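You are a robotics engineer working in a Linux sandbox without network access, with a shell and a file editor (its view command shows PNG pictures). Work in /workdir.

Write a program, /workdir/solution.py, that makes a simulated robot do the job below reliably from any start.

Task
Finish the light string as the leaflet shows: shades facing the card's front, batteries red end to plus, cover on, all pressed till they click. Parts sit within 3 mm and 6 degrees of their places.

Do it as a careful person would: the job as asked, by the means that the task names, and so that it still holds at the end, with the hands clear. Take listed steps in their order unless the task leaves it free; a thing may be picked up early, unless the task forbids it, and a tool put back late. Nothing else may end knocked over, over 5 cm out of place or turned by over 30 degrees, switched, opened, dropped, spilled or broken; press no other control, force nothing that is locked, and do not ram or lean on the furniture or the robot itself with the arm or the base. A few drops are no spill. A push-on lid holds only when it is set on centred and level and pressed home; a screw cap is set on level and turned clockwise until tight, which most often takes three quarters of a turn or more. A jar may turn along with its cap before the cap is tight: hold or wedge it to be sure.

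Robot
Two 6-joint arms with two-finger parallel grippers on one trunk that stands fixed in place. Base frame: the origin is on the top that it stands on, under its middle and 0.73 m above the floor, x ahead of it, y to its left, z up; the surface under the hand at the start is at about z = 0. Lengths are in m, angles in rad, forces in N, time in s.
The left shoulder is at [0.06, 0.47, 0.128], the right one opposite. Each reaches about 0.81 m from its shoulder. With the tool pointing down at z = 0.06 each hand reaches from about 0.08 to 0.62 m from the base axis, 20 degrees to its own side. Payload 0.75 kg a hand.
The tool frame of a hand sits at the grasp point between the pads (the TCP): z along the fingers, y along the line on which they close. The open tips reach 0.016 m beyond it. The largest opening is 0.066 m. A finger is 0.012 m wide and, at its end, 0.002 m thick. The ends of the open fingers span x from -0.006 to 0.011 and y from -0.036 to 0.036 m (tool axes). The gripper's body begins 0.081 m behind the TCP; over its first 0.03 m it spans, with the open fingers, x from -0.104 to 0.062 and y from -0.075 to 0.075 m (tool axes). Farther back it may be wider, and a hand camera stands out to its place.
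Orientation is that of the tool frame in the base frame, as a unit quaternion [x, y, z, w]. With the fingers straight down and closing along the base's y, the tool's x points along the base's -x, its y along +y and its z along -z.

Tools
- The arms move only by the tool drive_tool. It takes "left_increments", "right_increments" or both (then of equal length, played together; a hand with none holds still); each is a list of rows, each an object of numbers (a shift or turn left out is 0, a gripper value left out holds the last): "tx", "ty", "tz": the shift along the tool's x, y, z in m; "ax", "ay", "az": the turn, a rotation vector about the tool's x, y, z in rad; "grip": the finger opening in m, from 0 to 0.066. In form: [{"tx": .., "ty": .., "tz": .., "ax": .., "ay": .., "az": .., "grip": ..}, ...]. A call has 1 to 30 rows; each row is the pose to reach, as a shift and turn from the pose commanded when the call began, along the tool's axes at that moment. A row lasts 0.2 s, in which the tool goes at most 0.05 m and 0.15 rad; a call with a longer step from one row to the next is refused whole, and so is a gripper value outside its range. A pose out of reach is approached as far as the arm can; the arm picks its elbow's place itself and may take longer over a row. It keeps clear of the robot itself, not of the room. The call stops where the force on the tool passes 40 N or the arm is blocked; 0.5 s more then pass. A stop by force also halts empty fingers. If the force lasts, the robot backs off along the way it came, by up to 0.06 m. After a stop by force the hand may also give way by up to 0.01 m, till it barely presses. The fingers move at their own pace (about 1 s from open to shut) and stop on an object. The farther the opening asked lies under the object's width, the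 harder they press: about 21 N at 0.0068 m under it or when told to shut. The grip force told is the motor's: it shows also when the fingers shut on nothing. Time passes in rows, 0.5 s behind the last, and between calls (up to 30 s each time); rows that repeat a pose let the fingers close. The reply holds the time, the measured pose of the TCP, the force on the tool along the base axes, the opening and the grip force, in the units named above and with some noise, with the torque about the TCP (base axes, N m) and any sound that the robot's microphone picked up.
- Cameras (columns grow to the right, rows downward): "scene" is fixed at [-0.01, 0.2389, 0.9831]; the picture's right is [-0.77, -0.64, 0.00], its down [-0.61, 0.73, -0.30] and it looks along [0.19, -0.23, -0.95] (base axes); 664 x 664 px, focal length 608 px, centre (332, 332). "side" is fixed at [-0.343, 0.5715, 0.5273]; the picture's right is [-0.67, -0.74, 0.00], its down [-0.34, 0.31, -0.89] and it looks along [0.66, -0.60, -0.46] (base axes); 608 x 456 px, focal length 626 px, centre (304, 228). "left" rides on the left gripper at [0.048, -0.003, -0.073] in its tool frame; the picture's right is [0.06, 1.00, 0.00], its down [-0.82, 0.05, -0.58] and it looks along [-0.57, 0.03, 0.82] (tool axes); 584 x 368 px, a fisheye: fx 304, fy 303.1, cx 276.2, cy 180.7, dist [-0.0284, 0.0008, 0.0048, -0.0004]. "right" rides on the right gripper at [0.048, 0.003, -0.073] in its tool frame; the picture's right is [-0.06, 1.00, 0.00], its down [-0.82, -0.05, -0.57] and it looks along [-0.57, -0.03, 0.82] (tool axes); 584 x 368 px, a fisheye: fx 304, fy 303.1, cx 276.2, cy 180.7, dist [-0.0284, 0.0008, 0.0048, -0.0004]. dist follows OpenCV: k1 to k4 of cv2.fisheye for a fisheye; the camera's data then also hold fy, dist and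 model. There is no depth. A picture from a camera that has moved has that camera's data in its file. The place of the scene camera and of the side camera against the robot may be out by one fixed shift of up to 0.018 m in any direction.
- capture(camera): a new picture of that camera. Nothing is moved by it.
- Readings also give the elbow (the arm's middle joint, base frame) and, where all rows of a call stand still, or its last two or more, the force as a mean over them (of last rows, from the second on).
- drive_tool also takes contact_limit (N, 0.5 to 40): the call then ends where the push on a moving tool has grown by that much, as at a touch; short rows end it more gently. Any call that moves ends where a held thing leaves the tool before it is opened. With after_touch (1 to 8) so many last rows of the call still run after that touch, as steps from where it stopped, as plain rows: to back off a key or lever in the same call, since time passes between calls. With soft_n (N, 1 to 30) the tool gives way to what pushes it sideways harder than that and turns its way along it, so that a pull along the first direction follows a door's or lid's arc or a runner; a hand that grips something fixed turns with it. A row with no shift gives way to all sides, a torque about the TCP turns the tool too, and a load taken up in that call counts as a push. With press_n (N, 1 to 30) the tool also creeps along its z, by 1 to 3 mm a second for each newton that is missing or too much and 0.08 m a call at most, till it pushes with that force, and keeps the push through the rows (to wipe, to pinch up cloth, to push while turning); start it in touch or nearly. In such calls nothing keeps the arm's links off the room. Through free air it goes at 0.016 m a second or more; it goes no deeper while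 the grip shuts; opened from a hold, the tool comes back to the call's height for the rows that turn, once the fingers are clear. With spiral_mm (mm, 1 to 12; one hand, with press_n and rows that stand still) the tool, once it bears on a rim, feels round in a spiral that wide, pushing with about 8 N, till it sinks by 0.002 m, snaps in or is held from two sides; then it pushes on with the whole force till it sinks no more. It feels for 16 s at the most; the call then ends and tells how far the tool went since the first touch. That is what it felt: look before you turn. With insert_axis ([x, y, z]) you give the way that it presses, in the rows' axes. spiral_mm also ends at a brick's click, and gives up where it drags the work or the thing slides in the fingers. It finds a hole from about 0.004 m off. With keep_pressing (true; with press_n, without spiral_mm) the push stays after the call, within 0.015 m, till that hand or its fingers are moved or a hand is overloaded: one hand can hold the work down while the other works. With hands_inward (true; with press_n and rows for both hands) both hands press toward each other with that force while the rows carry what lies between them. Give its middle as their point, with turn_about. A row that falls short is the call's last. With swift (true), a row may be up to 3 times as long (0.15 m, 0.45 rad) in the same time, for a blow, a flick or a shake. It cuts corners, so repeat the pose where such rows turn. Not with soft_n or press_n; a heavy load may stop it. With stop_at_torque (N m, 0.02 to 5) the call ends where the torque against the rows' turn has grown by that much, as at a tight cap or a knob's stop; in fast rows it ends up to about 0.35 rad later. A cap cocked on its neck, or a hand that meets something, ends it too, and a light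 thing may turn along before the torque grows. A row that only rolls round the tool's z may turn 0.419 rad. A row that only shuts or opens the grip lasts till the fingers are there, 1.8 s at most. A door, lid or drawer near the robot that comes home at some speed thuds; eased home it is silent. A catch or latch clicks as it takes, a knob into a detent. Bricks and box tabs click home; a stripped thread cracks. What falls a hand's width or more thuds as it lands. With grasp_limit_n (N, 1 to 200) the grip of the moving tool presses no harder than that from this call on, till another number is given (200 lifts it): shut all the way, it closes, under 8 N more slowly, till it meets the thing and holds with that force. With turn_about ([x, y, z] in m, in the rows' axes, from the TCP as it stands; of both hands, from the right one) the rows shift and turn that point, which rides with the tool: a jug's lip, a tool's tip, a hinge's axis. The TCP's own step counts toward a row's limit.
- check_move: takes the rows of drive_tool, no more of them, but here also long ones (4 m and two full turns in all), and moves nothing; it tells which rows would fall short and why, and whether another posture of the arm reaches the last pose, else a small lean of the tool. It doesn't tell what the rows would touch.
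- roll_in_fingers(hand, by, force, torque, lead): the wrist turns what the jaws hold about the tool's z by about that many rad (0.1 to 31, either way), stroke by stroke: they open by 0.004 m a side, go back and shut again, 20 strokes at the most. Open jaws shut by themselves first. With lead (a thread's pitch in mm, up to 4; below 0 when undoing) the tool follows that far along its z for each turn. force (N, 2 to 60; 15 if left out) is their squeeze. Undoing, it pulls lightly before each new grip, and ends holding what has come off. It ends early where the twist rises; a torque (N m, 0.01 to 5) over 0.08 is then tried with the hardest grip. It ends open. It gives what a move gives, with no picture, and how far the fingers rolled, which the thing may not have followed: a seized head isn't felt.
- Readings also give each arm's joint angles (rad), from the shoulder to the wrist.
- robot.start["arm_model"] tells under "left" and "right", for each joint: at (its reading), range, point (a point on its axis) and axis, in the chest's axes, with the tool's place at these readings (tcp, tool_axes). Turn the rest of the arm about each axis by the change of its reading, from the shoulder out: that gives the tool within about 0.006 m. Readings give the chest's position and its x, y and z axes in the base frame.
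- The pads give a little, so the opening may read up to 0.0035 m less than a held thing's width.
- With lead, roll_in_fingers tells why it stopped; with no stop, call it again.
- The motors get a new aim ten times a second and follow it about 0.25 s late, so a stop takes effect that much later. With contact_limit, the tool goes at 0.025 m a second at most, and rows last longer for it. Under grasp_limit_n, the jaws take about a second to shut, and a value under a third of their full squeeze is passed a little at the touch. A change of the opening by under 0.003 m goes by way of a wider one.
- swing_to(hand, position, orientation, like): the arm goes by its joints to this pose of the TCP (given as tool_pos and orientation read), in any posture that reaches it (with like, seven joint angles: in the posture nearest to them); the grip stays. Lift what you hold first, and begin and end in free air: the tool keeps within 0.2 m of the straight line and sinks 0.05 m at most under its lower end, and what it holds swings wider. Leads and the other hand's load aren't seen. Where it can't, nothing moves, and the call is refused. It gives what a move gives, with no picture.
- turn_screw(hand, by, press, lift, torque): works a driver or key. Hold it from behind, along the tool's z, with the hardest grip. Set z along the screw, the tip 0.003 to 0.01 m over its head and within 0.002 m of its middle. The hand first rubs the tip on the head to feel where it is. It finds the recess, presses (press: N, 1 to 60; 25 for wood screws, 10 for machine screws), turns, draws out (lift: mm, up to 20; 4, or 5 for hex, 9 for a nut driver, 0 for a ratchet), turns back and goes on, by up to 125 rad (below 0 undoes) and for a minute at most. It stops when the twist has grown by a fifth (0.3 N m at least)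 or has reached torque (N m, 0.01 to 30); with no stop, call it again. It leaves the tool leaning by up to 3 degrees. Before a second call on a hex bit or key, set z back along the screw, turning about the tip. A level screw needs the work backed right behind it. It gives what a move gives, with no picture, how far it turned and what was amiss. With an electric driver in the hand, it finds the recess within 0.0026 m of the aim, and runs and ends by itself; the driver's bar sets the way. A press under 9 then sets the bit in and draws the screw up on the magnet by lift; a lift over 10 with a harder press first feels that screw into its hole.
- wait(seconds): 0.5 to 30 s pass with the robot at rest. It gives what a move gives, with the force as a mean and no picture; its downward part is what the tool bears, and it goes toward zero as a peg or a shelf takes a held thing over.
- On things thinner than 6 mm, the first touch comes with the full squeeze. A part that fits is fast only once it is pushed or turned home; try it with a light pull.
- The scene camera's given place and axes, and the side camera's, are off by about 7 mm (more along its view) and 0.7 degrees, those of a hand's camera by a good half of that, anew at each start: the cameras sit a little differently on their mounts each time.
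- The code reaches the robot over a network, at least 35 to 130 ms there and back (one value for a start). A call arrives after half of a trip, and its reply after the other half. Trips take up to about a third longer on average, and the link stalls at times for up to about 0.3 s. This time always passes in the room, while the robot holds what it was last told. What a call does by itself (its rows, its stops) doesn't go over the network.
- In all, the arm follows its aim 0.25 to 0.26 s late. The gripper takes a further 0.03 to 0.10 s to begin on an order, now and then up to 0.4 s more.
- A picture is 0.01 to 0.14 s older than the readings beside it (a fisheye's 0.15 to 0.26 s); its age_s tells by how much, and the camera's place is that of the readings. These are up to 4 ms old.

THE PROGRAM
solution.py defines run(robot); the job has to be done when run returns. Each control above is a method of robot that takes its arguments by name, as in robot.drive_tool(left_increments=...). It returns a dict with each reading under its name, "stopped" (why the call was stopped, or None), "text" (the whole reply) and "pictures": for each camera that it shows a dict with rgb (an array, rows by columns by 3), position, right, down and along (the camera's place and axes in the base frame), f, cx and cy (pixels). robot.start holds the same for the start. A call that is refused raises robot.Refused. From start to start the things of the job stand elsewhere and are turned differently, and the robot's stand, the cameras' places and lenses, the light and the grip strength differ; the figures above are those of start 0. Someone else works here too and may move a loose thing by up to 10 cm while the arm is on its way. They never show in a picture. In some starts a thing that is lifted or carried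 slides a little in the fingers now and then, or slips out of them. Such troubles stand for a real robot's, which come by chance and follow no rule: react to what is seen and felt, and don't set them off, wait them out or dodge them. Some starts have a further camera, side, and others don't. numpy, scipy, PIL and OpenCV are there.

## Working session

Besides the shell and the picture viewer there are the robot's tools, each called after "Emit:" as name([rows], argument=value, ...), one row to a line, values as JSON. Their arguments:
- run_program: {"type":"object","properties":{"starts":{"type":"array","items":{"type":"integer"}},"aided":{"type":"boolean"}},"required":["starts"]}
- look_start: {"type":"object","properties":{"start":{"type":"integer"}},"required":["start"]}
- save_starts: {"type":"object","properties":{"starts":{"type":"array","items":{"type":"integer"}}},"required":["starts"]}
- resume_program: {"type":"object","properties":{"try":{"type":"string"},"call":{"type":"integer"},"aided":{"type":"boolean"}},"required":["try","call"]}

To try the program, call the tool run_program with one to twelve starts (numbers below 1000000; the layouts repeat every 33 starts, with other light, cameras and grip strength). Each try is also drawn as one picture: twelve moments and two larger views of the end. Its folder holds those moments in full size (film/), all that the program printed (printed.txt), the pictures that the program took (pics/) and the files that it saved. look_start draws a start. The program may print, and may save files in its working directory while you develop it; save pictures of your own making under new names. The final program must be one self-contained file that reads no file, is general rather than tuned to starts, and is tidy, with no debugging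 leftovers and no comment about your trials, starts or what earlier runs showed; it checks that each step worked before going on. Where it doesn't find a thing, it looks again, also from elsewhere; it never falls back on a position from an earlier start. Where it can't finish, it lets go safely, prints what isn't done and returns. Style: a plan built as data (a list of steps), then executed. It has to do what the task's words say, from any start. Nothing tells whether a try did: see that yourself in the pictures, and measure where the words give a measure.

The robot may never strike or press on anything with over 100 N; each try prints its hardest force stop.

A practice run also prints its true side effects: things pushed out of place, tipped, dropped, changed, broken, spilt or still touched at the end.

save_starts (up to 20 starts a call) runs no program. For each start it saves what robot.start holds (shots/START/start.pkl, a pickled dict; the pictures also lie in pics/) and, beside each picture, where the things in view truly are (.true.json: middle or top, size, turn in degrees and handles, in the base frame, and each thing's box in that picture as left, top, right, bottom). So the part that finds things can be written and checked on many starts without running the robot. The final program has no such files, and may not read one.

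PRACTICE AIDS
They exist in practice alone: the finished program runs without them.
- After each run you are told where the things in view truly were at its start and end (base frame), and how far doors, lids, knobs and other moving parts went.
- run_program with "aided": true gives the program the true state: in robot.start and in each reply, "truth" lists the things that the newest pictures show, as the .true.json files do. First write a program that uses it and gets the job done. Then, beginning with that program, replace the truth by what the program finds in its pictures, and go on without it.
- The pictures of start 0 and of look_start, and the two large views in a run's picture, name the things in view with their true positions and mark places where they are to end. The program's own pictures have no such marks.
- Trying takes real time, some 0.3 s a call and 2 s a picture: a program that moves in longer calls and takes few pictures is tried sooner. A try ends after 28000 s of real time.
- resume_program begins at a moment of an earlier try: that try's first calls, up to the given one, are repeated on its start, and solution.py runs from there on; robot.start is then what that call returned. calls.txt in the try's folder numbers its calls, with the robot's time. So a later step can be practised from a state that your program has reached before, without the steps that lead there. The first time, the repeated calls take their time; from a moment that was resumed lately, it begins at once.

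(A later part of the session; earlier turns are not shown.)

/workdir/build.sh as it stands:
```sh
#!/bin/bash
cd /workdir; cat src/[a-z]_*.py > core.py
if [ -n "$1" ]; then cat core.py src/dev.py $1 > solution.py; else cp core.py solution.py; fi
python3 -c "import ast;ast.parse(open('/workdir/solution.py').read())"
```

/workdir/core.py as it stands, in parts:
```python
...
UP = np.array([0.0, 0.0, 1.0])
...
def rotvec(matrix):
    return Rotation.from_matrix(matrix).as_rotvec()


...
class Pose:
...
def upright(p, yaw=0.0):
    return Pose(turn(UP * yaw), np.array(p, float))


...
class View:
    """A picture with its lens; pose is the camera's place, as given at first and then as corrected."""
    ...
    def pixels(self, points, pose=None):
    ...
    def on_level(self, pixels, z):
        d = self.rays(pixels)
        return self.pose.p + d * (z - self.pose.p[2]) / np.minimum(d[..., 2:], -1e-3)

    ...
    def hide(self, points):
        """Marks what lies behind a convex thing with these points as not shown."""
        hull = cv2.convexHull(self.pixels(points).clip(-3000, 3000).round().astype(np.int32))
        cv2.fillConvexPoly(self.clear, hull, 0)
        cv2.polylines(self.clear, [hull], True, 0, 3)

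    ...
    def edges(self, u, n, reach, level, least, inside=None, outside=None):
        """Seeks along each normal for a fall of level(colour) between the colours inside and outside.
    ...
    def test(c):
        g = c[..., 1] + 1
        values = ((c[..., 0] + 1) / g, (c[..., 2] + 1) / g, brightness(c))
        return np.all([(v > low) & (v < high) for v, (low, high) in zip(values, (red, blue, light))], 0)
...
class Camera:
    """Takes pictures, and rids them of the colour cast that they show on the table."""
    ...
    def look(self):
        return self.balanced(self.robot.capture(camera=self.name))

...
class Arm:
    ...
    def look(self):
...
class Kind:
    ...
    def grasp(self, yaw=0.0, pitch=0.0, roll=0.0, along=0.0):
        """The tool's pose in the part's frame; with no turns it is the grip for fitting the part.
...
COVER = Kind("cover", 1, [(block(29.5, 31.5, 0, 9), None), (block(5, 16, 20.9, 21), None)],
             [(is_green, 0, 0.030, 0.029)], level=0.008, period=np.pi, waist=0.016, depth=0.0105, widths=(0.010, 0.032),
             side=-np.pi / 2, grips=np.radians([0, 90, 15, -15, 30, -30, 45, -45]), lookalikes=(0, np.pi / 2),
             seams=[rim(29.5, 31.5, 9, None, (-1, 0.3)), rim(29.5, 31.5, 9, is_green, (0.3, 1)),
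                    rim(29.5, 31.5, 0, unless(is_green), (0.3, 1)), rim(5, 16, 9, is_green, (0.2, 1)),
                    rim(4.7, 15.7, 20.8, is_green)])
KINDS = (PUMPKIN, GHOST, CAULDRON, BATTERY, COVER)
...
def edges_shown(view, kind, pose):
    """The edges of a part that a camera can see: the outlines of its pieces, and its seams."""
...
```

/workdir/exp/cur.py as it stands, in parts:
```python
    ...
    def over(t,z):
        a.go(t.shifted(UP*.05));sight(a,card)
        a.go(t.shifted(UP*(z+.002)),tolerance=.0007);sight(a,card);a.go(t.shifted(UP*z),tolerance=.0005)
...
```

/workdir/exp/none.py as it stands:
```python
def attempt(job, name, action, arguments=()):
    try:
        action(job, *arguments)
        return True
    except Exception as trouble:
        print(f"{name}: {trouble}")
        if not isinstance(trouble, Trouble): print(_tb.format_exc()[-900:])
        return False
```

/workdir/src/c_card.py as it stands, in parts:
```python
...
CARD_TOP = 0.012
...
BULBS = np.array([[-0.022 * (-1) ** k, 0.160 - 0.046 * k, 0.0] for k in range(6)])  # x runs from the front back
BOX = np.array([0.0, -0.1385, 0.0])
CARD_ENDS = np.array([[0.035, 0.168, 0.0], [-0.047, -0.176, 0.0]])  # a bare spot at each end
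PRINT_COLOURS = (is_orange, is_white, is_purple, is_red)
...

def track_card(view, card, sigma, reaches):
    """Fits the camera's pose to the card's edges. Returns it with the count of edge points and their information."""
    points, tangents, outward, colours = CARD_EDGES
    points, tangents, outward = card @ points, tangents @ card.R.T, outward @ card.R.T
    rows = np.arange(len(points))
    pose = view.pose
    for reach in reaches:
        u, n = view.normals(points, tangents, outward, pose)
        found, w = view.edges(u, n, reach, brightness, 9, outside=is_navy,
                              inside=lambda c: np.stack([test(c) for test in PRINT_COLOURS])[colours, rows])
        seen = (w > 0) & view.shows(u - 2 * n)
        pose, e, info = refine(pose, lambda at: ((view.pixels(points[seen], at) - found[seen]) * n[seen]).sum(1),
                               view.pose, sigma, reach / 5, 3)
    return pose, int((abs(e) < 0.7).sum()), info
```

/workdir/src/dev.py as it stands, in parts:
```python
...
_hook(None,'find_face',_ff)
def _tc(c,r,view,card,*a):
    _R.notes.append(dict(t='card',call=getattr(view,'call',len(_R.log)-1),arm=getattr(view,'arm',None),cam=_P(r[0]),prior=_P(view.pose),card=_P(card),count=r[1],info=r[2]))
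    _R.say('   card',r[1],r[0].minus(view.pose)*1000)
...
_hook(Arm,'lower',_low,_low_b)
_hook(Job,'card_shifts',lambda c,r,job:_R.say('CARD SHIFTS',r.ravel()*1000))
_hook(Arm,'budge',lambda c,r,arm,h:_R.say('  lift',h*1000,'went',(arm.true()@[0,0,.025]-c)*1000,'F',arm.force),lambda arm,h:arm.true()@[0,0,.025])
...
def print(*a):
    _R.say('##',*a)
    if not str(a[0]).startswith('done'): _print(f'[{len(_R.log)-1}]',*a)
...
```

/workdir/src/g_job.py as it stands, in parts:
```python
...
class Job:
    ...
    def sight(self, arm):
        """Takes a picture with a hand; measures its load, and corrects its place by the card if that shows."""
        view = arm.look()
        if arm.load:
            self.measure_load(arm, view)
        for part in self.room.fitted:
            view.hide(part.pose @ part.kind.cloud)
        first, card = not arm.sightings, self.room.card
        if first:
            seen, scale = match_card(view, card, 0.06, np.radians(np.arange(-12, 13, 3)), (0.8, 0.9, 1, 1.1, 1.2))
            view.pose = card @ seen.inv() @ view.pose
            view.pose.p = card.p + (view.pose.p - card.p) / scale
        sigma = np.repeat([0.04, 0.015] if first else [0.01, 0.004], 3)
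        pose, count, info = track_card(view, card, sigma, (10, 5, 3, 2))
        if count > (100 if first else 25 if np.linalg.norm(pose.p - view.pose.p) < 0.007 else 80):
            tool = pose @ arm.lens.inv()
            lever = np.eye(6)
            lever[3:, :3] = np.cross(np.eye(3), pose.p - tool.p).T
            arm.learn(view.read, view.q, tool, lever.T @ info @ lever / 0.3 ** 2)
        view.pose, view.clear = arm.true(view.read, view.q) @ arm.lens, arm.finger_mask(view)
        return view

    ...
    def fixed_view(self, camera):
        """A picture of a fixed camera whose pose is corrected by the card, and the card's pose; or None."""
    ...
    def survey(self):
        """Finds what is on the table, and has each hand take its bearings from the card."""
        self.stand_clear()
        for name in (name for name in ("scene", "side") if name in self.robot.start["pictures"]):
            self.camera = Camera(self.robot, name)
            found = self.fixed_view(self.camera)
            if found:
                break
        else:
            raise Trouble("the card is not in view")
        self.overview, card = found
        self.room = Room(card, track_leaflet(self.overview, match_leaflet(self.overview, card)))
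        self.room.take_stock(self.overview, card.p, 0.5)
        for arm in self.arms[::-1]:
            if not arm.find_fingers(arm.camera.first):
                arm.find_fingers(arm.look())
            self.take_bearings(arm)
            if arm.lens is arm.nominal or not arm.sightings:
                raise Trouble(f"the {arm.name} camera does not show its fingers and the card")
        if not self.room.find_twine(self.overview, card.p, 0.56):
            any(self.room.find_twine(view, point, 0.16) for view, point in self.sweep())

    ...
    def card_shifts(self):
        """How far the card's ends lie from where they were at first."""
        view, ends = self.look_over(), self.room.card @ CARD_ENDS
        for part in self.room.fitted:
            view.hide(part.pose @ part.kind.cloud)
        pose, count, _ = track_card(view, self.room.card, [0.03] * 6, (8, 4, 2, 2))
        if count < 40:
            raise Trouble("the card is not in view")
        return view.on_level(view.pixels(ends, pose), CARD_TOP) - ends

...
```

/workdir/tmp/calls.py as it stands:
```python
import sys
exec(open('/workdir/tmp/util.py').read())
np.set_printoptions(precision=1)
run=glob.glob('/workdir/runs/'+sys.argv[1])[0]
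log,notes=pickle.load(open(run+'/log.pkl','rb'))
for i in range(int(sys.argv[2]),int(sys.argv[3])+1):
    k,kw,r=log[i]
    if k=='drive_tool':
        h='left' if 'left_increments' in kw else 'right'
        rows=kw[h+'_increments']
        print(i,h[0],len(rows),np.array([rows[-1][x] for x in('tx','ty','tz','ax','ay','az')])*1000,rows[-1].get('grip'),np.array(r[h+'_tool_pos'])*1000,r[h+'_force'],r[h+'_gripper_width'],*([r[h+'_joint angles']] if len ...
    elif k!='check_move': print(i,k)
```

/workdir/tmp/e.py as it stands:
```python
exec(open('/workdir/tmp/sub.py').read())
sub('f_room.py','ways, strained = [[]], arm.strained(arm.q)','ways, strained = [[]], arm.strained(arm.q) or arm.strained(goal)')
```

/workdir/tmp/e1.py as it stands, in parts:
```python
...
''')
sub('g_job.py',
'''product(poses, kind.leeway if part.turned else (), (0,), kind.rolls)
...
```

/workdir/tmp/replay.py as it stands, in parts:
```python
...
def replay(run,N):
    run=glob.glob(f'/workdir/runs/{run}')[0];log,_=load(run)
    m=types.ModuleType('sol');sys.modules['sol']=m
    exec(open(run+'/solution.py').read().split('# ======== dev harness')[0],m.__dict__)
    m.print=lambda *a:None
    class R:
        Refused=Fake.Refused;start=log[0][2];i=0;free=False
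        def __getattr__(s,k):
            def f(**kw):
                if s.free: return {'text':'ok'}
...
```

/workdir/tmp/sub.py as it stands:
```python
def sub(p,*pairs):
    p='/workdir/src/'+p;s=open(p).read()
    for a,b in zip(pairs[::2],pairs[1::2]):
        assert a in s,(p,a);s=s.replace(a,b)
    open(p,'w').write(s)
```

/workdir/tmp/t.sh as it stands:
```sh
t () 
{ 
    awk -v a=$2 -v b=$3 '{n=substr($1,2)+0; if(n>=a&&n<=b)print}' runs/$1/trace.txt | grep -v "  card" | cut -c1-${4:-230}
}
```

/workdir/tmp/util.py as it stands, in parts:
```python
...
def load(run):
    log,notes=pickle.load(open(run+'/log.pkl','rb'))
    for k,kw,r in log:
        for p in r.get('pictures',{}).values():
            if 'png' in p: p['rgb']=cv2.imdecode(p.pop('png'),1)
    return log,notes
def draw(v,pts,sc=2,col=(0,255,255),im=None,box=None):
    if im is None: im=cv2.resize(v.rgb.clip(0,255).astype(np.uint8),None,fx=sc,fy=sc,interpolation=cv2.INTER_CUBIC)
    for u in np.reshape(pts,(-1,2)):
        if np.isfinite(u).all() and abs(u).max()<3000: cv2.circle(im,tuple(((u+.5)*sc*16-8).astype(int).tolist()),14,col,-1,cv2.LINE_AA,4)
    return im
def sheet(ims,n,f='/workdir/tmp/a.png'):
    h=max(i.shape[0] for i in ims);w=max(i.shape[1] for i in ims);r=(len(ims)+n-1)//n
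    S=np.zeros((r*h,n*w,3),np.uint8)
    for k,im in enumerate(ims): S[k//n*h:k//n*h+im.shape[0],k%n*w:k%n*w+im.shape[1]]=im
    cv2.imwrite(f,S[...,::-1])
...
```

View /workdir/tmp/a.png

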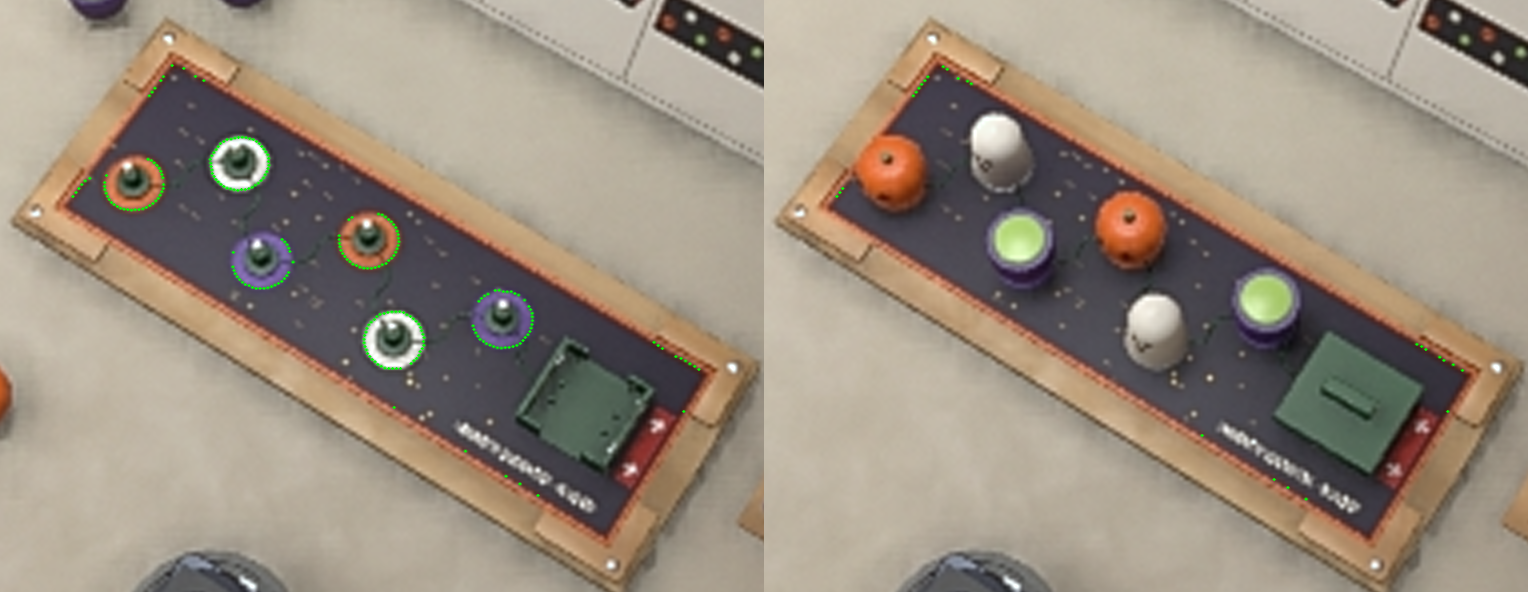

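```bash
cd /workdir; python3 - <<'EOF'
exec(open('/workdir/tmp/sub.py').read())
sub('c_card.py','''def track_card(view, card, sigma, reaches):
    """Fits the camera's pose to the card's edges. Returns it with the count of edge points and their information."""
''','''def track_card(view, card, sigma, reaches, coloured=True):
    """Fits the camera's pose to the card's edges. Returns it with the count of edge points and their information.

    From afar the border is too thin to show its colour; unless coloured, any edge of the dark field counts.
    """
''','''    rows = np.arange(len(points))
    pose = view.pose
    for reach in reaches:
''','''    pose = view.pose

    def printed(c):
        return np.stack([test(c) for test in PRINT_COLOURS])[colours, np.arange(len(points))]

    for reach in reaches:
''','''        found, w = view.edges(u, n, reach, brightness, 9, outside=is_navy,
                              inside=lambda c: np.stack([test(c) for test in PRINT_COLOURS])[colours, rows])
''','''        found, w = view.edges(u, n, reach, brightness, 9, printed if coloured else None, is_navy)
''')
sub('g_job.py','[0.03] * 6, (8, 4, 2, 2))','[0.03] * 6, (8, 4, 2, 2), coloured=False)')
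sub('dev.py','def _tc(c,r,view,card,*a):','def _tc(c,r,view,card,*a,**k):')
EOF
./build.sh exp/none.py; cat > tmp/x11.py <<'EOF'
exec(open('/workdir/tmp/util.py').read())
np.set_printoptions(precision=1)
SEATS=[(KINDS[k%3],b+UP*.004) for k,b in enumerate(BULBS)]+[(COVER,BOX+UP*.0105)]
res=[]
for run in sorted(glob.glob('/workdir/runs/03[0123]_*')):
    log,_=pickle.load(open(run+'/log.pkl','rb'))
    def pic(r): p=dict(r['pictures']['scene']);p['rgb']=cv2.imdecode(p.pop('png'),1);return p
    caps=[i for i,(k,_,r) in enumerate(log) if k=='capture' and 'scene' in r['pictures']]
    class R:
        start={'pictures':{'scene':pic(log[0][2])}}
        def capture(s,camera):return {'pictures':{'scene':s.p}}
    r=R();r.p=pic(log[caps[0]][2]);cam=Camera(r,'scene');over,card=Job.fixed_view(None,cam)
    checks=[int(l[1:l.index(']')]) for l in open(run+'/trace.txt') if 'CARD SHIFTS' in l or 'card is not in view' in l]
    for c in checks[:1 if '031' not in run else 30]:
        r.p=pic(log[c][2]);v=cam.look();v.pose=over.pose
        for kind,p in (SEATS if '031_' not in run else [SEATS[0],SEATS[5]]): v.hide(card@upright(p)@kind.cloud)
        out=[]
        for col in (True,False):
            pose,count,_=track_card(v,card,[.03]*6,(8,4,2,2),col);ends=card@CARD_ENDS
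            out+=[count,np.linalg.norm(v.on_level(v.pixels(ends,pose),CARD_TOP)-ends,axis=1).max()*1000]
        res.append(('031_' in run,*out))
        if '031_' in run and abs(out[1]-out[3])>1.2 or '031_' not in run and (out[3]>1.3 or out[2]<120) : print(run[-13:],c,np.array(out))
res=np.array(res);a=res[res[:,0]==0];print(len(a),a.min(0),a.mean(0),a.max(0),len(res))
EOF
python3 tmp/x11.py; . tmp/t.sh; t 033_start3022 250 266 170 | grep -v "  card"; python3 tmp/calls.py 033_start3022 259 263 j; t 033_start3022 560 660 170| grep -v "  card"
```

```text
031_start2028 276 [21.  10.3 31.   9. ]
031_start2044 482 [20.  22.7 43.   7.6]
23 [  0.   25.    0.4 215.    0.3] [  0.  180.6   1.  257.8   0.8] [  0.  282.    4.5 291.    1.2] 79
[250]   let go [204.9  -9.8  17.1] yaw -0.4
[253]    fit inspect ghost share 0.84 moved [-1.8 33.6 -3.6 -2.5  0.3  1.4] at [202.9  -9.6  17.4]
[253]    face shown 0.82 turn -0.1 yaw -0.6
[253] INSPECT [ 0.   0.  -5.3 -2.5  0.3  1.4]
[253] ## done: fit a ghost on bulb 5
[253] STUDY left cauldron [147.5 332.    0. ] yaw 0.0
[259]    locate True cauldron share 0.81 moved [ 0.   0.8 -1.6 -1.1] at [148.3 330.4  -1.1] yaw 0.0
[260] PICK cauldron [148.3 330.4  -1.1] yaw 0.0 left [148.3 330.4  -1.1] yaw -45.0 [0. 0. 0. 0.]
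[262]     ["left hand out of reach, approached as far as the arm can: row 8 (row 8: the arm would meet the robot's body; short by 0.002 m and 0.07 rad)"]
[262] ## fit a cauldron on bulb 3: the left hand was stopped: out of reach
[262] RECOVER
259 capture
262 l 18 [ -59.7   -2.3   34.    19.9   45.6 1572.4] 0.066 [131.6 341.5  93.8] [0.8, -2.4, 1.1] 0.0659 [1.094, -0.618, 0.0, 2.578, -0.024, 1.208, 1.044]
263 l 3 [0. 0. 0. 0. 0. 0.] None [131.5 341.7  93.7] [0.1, -2.0, -0.3] 0.0659 [1.094, -0.618, 0.0, 2.578, -0.024, 1.208, 1.044]
[561]    locate True cover share 0.92 moved [-21.6  -1.7  -1.7   0.3] at [ 326.3 -338.9    0.3] yaw 0.3
[573]   lower False left -0.5 miss [-0.4 -0.2  0.5] z [28.3 26.6 25.2 25.  25. ] Fz [1.6 2.1 1.4 7.8 6. ]
[574]   grip 0 -> 0.0085 tool [ 327.6 -341.8   26.5] Fz 5.0
[575] SET_ON right [ 226.7 -124.5   22.5] yaw -0.3 
[578]    load cover n 1 share 0.84 moved [ -5.5 -24.7  11.3   1.4  -0.   -0.3] at [ 4.6 -0.  26.2]
[581]    load cover n 1 share 0.73 moved [  5.  -14.1   3.1   1.   -0.3  -1. ] at [ 5.6 -0.3 25.2]
[592]   lower False left 6.9 miss [-0.3 -1.  -6.8] z [55.2 54.8 54.2 53.4 53.3 53.2] Fz [0.7 2.  3.1 5.8 7.4 5. ]
[593]   lift [0.  0.  7.1] went [-0.3 -0.8  6.9] F [ 2.3  4.5 -1.8]
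[597]    load cover n 1 share 0.84 moved [ -0.  -28.8  -5.8   0.1   0.2   0.5] at [ 5.7 -0.1 25.8]
[615]   lower False left 4.9 miss [-0.3 -0.7 -4.9] z [58.  56.9 56.6 55.4 55.2 53.2 52.  51.8 51.8] Fz [2.5 1.8 0.5 1.7 0.6 0.2 1.6 1.9 3.  6.6 4.8]
[616]   lift [0.  0.  9.1] went [-0.5 -1.8  6.8] F [ 1.7  3.3 -2. ]
[620]    load cover n 1 share 0.77 moved [ 4.3  1.1 -0.3  0.4 -0.2 -0.5] at [ 6.1 -0.3 25.3]
[627]   lower False left 6.2 miss [-0.3 -0.3 -6.2] z [58.1 56.8 54.7 53.1 52.4 52.4] Fz [1.7 2.5 3.5 2.3 7.4 6.5]
[628]   lift [0.  0.  7.8] went [-0.7 -1.2  7. ] F [ 1.9  3.7 -1.2]
[635]    load cover n 1 share 0.77 moved [-4.1 16.6 -2.8  0.4  0.2  0.6] at [ 6.5 -0.1 25.9]
[650]   lower False left 5.6 miss [ 1.  -1.6 -5.6] z [59.2 57.6 56.1 55.7 53.4 53.1 52.6 52.6] Fz [1.4 1.3 1.  1.3 2.5 4.7 8.6 6.6]
[651]   lift [0.  0.  8.4] went [-0.1 -0.4  9.2] F [ 1.8  5.6 -0.6]
[655]    load cover n 14 share 0.72 moved [  3.4 -29.2  -2.    0.4  -0.1  -1.1] at [ 6.9 -0.2 24.8]
```

```bash
cd /workdir; python3 - <<'EOF'
exec(open('/workdir/tmp/sub.py').read())
sub('g_job.py','        if count < 40:\n','        if count < 100:\n')
EOF
./build.sh exp/none.py; rm -f tmp/a.png; cat > tmp/x12.py <<'EOF'
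exec(open('/workdir/tmp/util.py').read())
ims=[]
for spec in sys.argv[1:]:
    run,cs=spec.split(':');log,notes=load(glob.glob(f'/workdir/runs/{run}')[0])
    for c in map(int,cs.split(',')):
        ns=[n for n in notes if n['t']=='fit' and n['call']==c and n['by']=='measure_load'];n=max(ns,key=lambda n:n['share'])
        v=View(log[c][2]['pictures'][n['arm']]);v.pose=Pose(*n['cam']);pose=Pose(*n['pose'])
        v.rgb=255*(v.rgb/255)**.6
        pts=np.vstack([e.points[used] for e,used,_ in edges_shown(v,COVER,pose)])
        im=draw(v,v.pixels(pose@pts),2,(255,0,0));ims.append(im[130:720,270:870])
        print(spec,c,n['share'],pose.p*1000,np.degrees(rotvec(pose.R@COVER.grasp().R)))
sheet([cv2.resize(i,None,fx=.75,fy=.75,interpolation=cv2.INTER_AREA) for i in ims],3)
EOF
python3 tmp/x12.py 033_start3022:578,597,655 032_start3005:603,654,834
```

```text
033_start3022:578,597,655 578 0.8444444444444444 [ 4.64 -0.01 26.23] [-0.31 -1.41  0.65]
033_start3022:578,597,655 597 0.8387096774193549 [ 5.72 -0.09 25.77] [-0.05 -3.87  0.49]
033_start3022:578,597,655 655 0.7157894736842105 [ 8.31 -0.07 26.59] [ 0.2   2.72 -0.22]
032_start3005:603,654,834 603 0.8488372093023255 [ 2.96 -0.04 26.71] [-0.28 -0.98  0.04]
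032_start3005:603,654,834 654 0.8588235294117647 [ 4.16  0.15 25.96] [-0.69 -3.89 -0.32]
032_start3005:603,654,834 834 0.9425287356321839 [ 3.92 -0.1  27.  ] [-0.18  0.43 -0.1 ]
```

View /workdir/tmp/a.png

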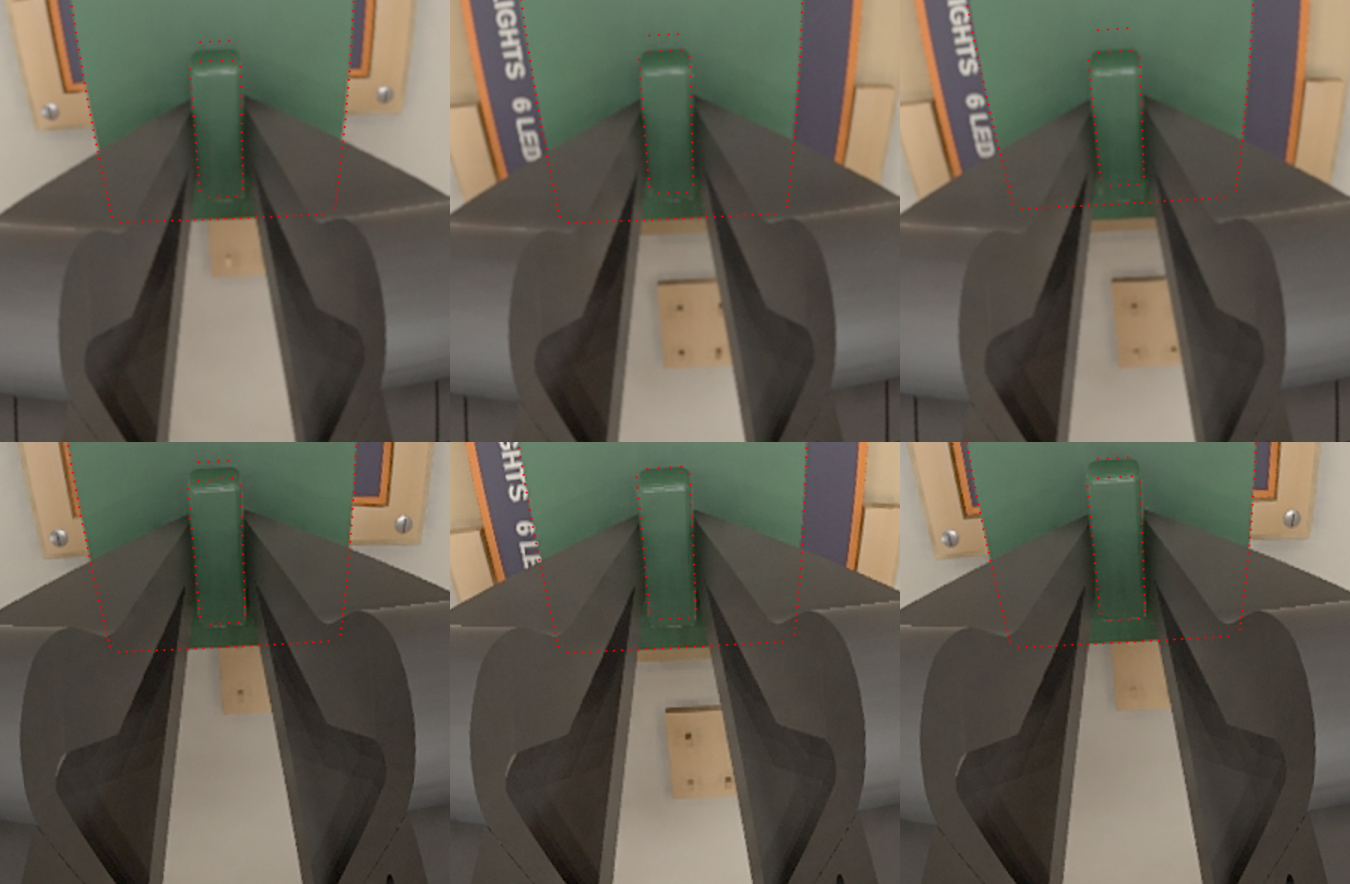

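```bash
cd /workdir; ls; wc -l src/*.py; cat build.sh; awk 'length>120 {print FILENAME": "FNR}' src/[a-h]_*.py
```

```text
build.sh
card0.py
core.py
exp
explore_lib.py
keep
pics
runs
shots
solution.py
src
start0
tmp
vis0.py
   104 src/a_geom.py
   175 src/b_view.py
    71 src/c_card.py
   333 src/d_arm.py
    86 src/dev.py
   293 src/e_parts.py
   237 src/f_room.py
   659 src/g_job.py
    54 src/h_plan.py
  2012 total
#!/bin/bash
cd /workdir; cat src/[a-z]_*.py > core.py
if [ -n "$1" ]; then cat core.py src/dev.py $1 > solution.py; else cp core.py solution.py; fi
python3 -c "import ast;ast.parse(open('/workdir/solution.py').read())"
```

```bash
cd /workdir; cat src/a_geom.py src/b_view.py
```

```text
"""Assemble the light string: shades on their bulbs, batteries in the box, cover on top.

All places are kept in a world frame that is tied to the card and lies close to the base frame.
The hands' readings are corrected by what their cameras see of the card and of their own fingers.
"""
from copy import copy
from dataclasses import dataclass
from itertools import islice, product

import cv2
import numpy as np
from scipy.ndimage import binary_fill_holes, binary_opening
from scipy.spatial.transform import Rotation

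UP = np.array([0.0, 0.0, 1.0])
DOWN = np.diag([-1.0, 1.0, -1.0])  # tool axes with the fingers down and the camera on the robot's side


class Trouble(Exception):
    """A step did not work out."""


# ---------------------------------------------------------------- geometry

def turn(vector):
    return cv2.Rodrigues(np.asarray(vector, float))[0]


def rotvec(matrix):
    return Rotation.from_matrix(matrix).as_rotvec()


def wrap(angle, period=2 * np.pi):
    return (angle + period / 2) % period - period / 2


def unit(v):
    return v / (np.linalg.norm(v, axis=-1, keepdims=True) + 1e-12)


def heading(v):
    return np.arctan2(v[1], v[0])


def flat(angle):
    """Level unit vectors with these headings."""
    return np.stack([np.cos(angle), np.sin(angle), np.zeros_like(angle)], -1)


def rectangle(half, step):
    """Points along the sides of a level rectangle, and their outward directions."""
    points, outward = [], []
    for axis, side in product((0, 1), (-1, 1)):
        for along in np.arange(step - half[1 - axis], half[1 - axis] - step / 2, step):
            outward.append(side * np.eye(3)[axis])
            points.append(half[axis] * outward[-1] + along * np.eye(3)[1 - axis])
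    return np.array(points), np.array(outward)


@dataclass
class Pose:
    R: np.ndarray
    p: np.ndarray

    def __matmul__(self, other):
        if isinstance(other, Pose):
            return Pose(self.R @ other.R, self.R @ other.p + self.p)
        return np.asarray(other) @ self.R.T + self.p

    def inv(self):
        return Pose(self.R.T, -self.R.T @ self.p)

    def shifted(self, by):
        return Pose(self.R, self.p + by)

    def spun(self, angle):
        """Turned about its own z."""
        return Pose(self.R @ turn(UP * angle), self.p)

    def nudged(self, x):
        """Turned by x[:3] about its own origin and shifted by x[3:], both in the outer frame's axes."""
        return Pose(turn(x[:3]) @ self.R, self.p + x[3:])

    def minus(self, other):
        return np.r_[rotvec(self.R @ other.R.T), self.p - other.p]

    @property
    def yaw(self):
        return heading(self.R[:, 1]) - np.pi / 2

    @property
    def tilt(self):
        return np.arccos(np.clip(self.R[2, 2], -1, 1))


def upright(p, yaw=0.0):
    return Pose(turn(UP * yaw), np.array(p, float))


def hanging(p, yaw=0.0, pitch=0.0, roll=0.0):
    """A tool pose with the fingers down; a positive pitch swings the wrist toward the camera's side."""
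    return Pose(turn(UP * yaw) @ DOWN @ turn([0, -pitch, 0]) @ turn([roll, 0, 0]), np.array(p, float))


# ---------------------------------------------------------------- pictures

class View:
    """A picture with its lens; pose is the camera's place, as given at first and then as corrected."""

    def __init__(self, picture):
        self.rgb = picture["rgb"].astype(np.float32)
        self.f = np.array([picture["f"], picture.get("fy", picture["f"])])
        self.c = np.array([picture["cx"], picture["cy"]])
        self.dist = np.array(picture["dist"]) if picture.get("model") == "fisheye" else None
        u, _, vt = np.linalg.svd(np.array([picture[k] for k in ("right", "down", "along")], float).T)
        self.given = self.pose = Pose(u @ vt, np.array(picture["position"], float))
        self.clear = np.ones(self.rgb.shape[:2], np.float32)  # 0 where something is in the way

    def bend(self, angle):
        a, k = angle * angle, self.dist
        return 1 + a * (k[0] + a * (k[1] + a * (k[2] + a * k[3])))

    def pixels(self, points, pose=None):
        pose = pose or self.pose
        x = (np.asarray(points) - pose.p) @ pose.R
        if self.dist is None:
            return x[..., :2] / np.maximum(x[..., 2:], 1e-3) * self.f + self.c
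        r = np.hypot(x[..., 0], x[..., 1]) + 1e-12
        angle = np.minimum(np.arctan2(r, x[..., 2]), 1.7)
        return x[..., :2] * (angle * self.bend(angle) / r)[..., None] * self.f + self.c

    def rays(self, pixels):
        m = (np.asarray(pixels, float) - self.c) / self.f
        if self.dist is None:
            return unit(np.concatenate([m, np.ones_like(m[..., :1])], -1)) @ self.pose.R.T
        angle = bent = np.linalg.norm(m, axis=-1, keepdims=True) + 1e-12
        for _ in range(5):
            angle = bent / self.bend(angle)
        return np.concatenate([m * np.sin(angle) / bent, np.cos(angle)], -1) @ self.pose.R.T

    def on_level(self, pixels, z):
        d = self.rays(pixels)
        return self.pose.p + d * (z - self.pose.p[2]) / np.minimum(d[..., 2:], -1e-3)

    def sample(self, pixels, image=None):
        at = np.asarray(pixels, np.float32)
        grid = at.reshape(at.shape[0], -1, 2)
        out = cv2.remap(self.rgb if image is None else image, grid[..., 0], grid[..., 1], cv2.INTER_LINEAR)
        return out.reshape(at.shape[:-1] + out.shape[2:])

    def shows(self, pixels):
        return self.sample(pixels, self.clear) > 0.99

    def hide(self, points):
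        """Marks what lies behind a convex thing with these points as not shown."""
        hull = cv2.convexHull(self.pixels(points).clip(-3000, 3000).round().astype(np.int32))
        cv2.fillConvexPoly(self.clear, hull, 0)
        cv2.polylines(self.clear, [hull], True, 0, 3)

    def from_above(self, middle, half, cell):
        """A level square around a point as seen from straight above: its points, their colours, and which are seen."""
        ticks = np.arange(-round(half / cell), round(half / cell) + 1) * cell
        points = np.stack(np.meshgrid(ticks, ticks, [0.0], indexing="ij"), -1)[:, :, 0] + middle
        at = self.pixels(points)
        return points, self.sample(at, cv2.GaussianBlur(self.rgb, (0, 0), 0.8)), self.shows(at)

    def normals(self, points, tangents, outward, pose=None):
        """Pixels of edge points, and the edges' unit normals in the picture on the outward side."""
        u = self.pixels(points, pose)
        t = self.pixels(points + 1e-4 * tangents, pose) - u
        n = unit(np.stack([t[:, 1], -t[:, 0]], 1))
        side = (n * (self.pixels(points + 1e-4 * outward, pose) - u)).sum(1, keepdims=True)
        return u, np.where(side < 0, -n, n)

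    def edges(self, u, n, reach, level, least, inside=None, outside=None):
        """Seeks along each normal for a fall of level(colour) between the colours inside and outside.

        Returns the places found and their weights, which are 0 where there is no such edge.
        """
        s = np.arange(-reach - 2.5, reach + 2.6, 0.5)
        at = u[:, None] + s[None, :, None] * n[:, None]
        colour = self.sample(at)
        v = level(colour)
        fall = np.zeros(v.shape[:2], np.float32)
        step = v[:, :-4] - v[:, 4:]
        fall[:, 2:-2] = step if step.ndim == 2 else np.linalg.norm(step, axis=-1)
        clear = self.shows(at)
        ok = np.zeros(fall.shape, bool)
        ok[:, 5:-5] = clear[:, :-10] & clear[:, 10:] & (fall[:, 5:-5] >= np.maximum(fall[:, 4:-6], fall[:, 6:-4]))
        if inside:
            ok[:, 5:-5] &= inside(colour)[:, 1:-9]
        if outside:
            ok[:, 5:-5] &= outside(colour)[:, 10:]
        score = np.where(ok & (fall > least), np.minimum(fall, 4 * least) + 0.01 * fall, 0)
        j = (score * np.exp(-0.5 * (s / reach) ** 2)).argmax(1).clip(3, len(s) - 4)
        i = np.arange(len(j))
        near = np.arange(-3, 4)
        w = (fall[i[:, None], j[:, None] + near] - 0.5 * fall[i, j][:, None]).clip(0)
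        offset = s[j] + 0.5 * (w @ near) / (w.sum(1) + 1e-9)
        return u + n * offset[:, None], (score[i, j] > 0).astype(float)


def refine(pose, residuals, prior, sigma, scale, rounds=5):
    """Robust Gauss-Newton on a pose; prior and sigma hold it where the residuals (pixels, about scale) say little.

    Returns the pose, the residuals there, and the information matrix of the residuals alone.
    """
    hold = scale / np.asarray(sigma, float)
    for _ in range(rounds):
        e = residuals(pose)
        J = np.stack([(residuals(pose.nudged(d)) - e) / 1e-5 for d in 1e-5 * np.eye(6)], 1)
        w = 1 / (1 + (e / scale) ** 2)
        info = J.T @ (J * w[:, None])
        pose = pose.nudged(-np.linalg.solve(info + np.diag(hold ** 2), J.T @ (w * e) + hold ** 2 * pose.minus(prior)))
    return pose, residuals(pose), info


def brightness(c):
    return c.max(-1)


def tint(c):
    """Colours recast so that a change of hue counts for more than one of light."""
    return c @ np.array([[0.33, 1.0, 0.0], [0.33, -1.0, -1.5], [0.33, 0.0, 1.5]], np.float32)


def colour_test(red, blue, light):
    """A test for colours whose red/green and blue/green ratios and brightness lie in these ranges."""
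    def test(c):
        g = c[..., 1] + 1
        values = ((c[..., 0] + 1) / g, (c[..., 2] + 1) / g, brightness(c))
        return np.all([(v > low) & (v < high) for v, (low, high) in zip(values, (red, blue, light))], 0)
    return test


def unless(test):
    return lambda c: ~test(c)


TABLE_HUE = np.array([1.1, 1.0, 0.88])  # red, green and blue of the table top in a picture with no cast
is_pale = colour_test((0.8, 1.5), (0.65, 1.15), (60, 250))
is_navy = colour_test((0.9, 1.45), (0.97, 1.42), (15, 135))
is_orange = colour_test((1.55, 9), (0, 0.85), (40, 256))
is_white = colour_test((0.87, 1.35), (0.72, 1.08), (50, 256))
is_purple = colour_test((1.15, 2.2), (1.32, 3), (18, 256))
is_lime = colour_test((0.7, 1.05), (0.2, 0.75), (55, 256))
is_green = colour_test((0.3, 0.93), (0.3, 1.0), (12, 125))
is_olive = colour_test((0.3, 1.3), (0.25, 0.9), (12, 125))
is_blue = colour_test((0.2, 0.93), (1.17, 3), (22, 256))
is_red = colour_test((2.4, 20), (0.45, 1.5), (25, 256))
is_tan = colour_test((1.15, 1.6), (0.52, 0.785), (30, 256))


def is_plain(c):
    """Where a view from above shows the bare table, or what is as pale."""
    return is_white(c) & (brightness(c) > 0.55 * np.percentile(brightness(c), 80))


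class Camera:
    """Takes pictures, and rids them of the colour cast that they show on the table."""

    def __init__(self, robot, name):
        self.robot, self.name, self.casts = robot, name, []
        self.first = self.balanced(robot.start)

    def look(self):
        return self.balanced(self.robot.capture(camera=self.name))

    def balanced(self, reply):
        view = View(reply["pictures"][self.name])
        colours = view.rgb[::3, ::3].reshape(-1, 3)
        pale = colours[is_pale(colours)]
        if len(pale) > 0.05 * len(colours):
            self.casts.append(np.median(pale / pale[:, 1:2], 0) / TABLE_HUE)
        if self.casts:
            view.rgb = np.minimum(view.rgb / np.median(self.casts, 0).astype(np.float32), 255)
        return view
```

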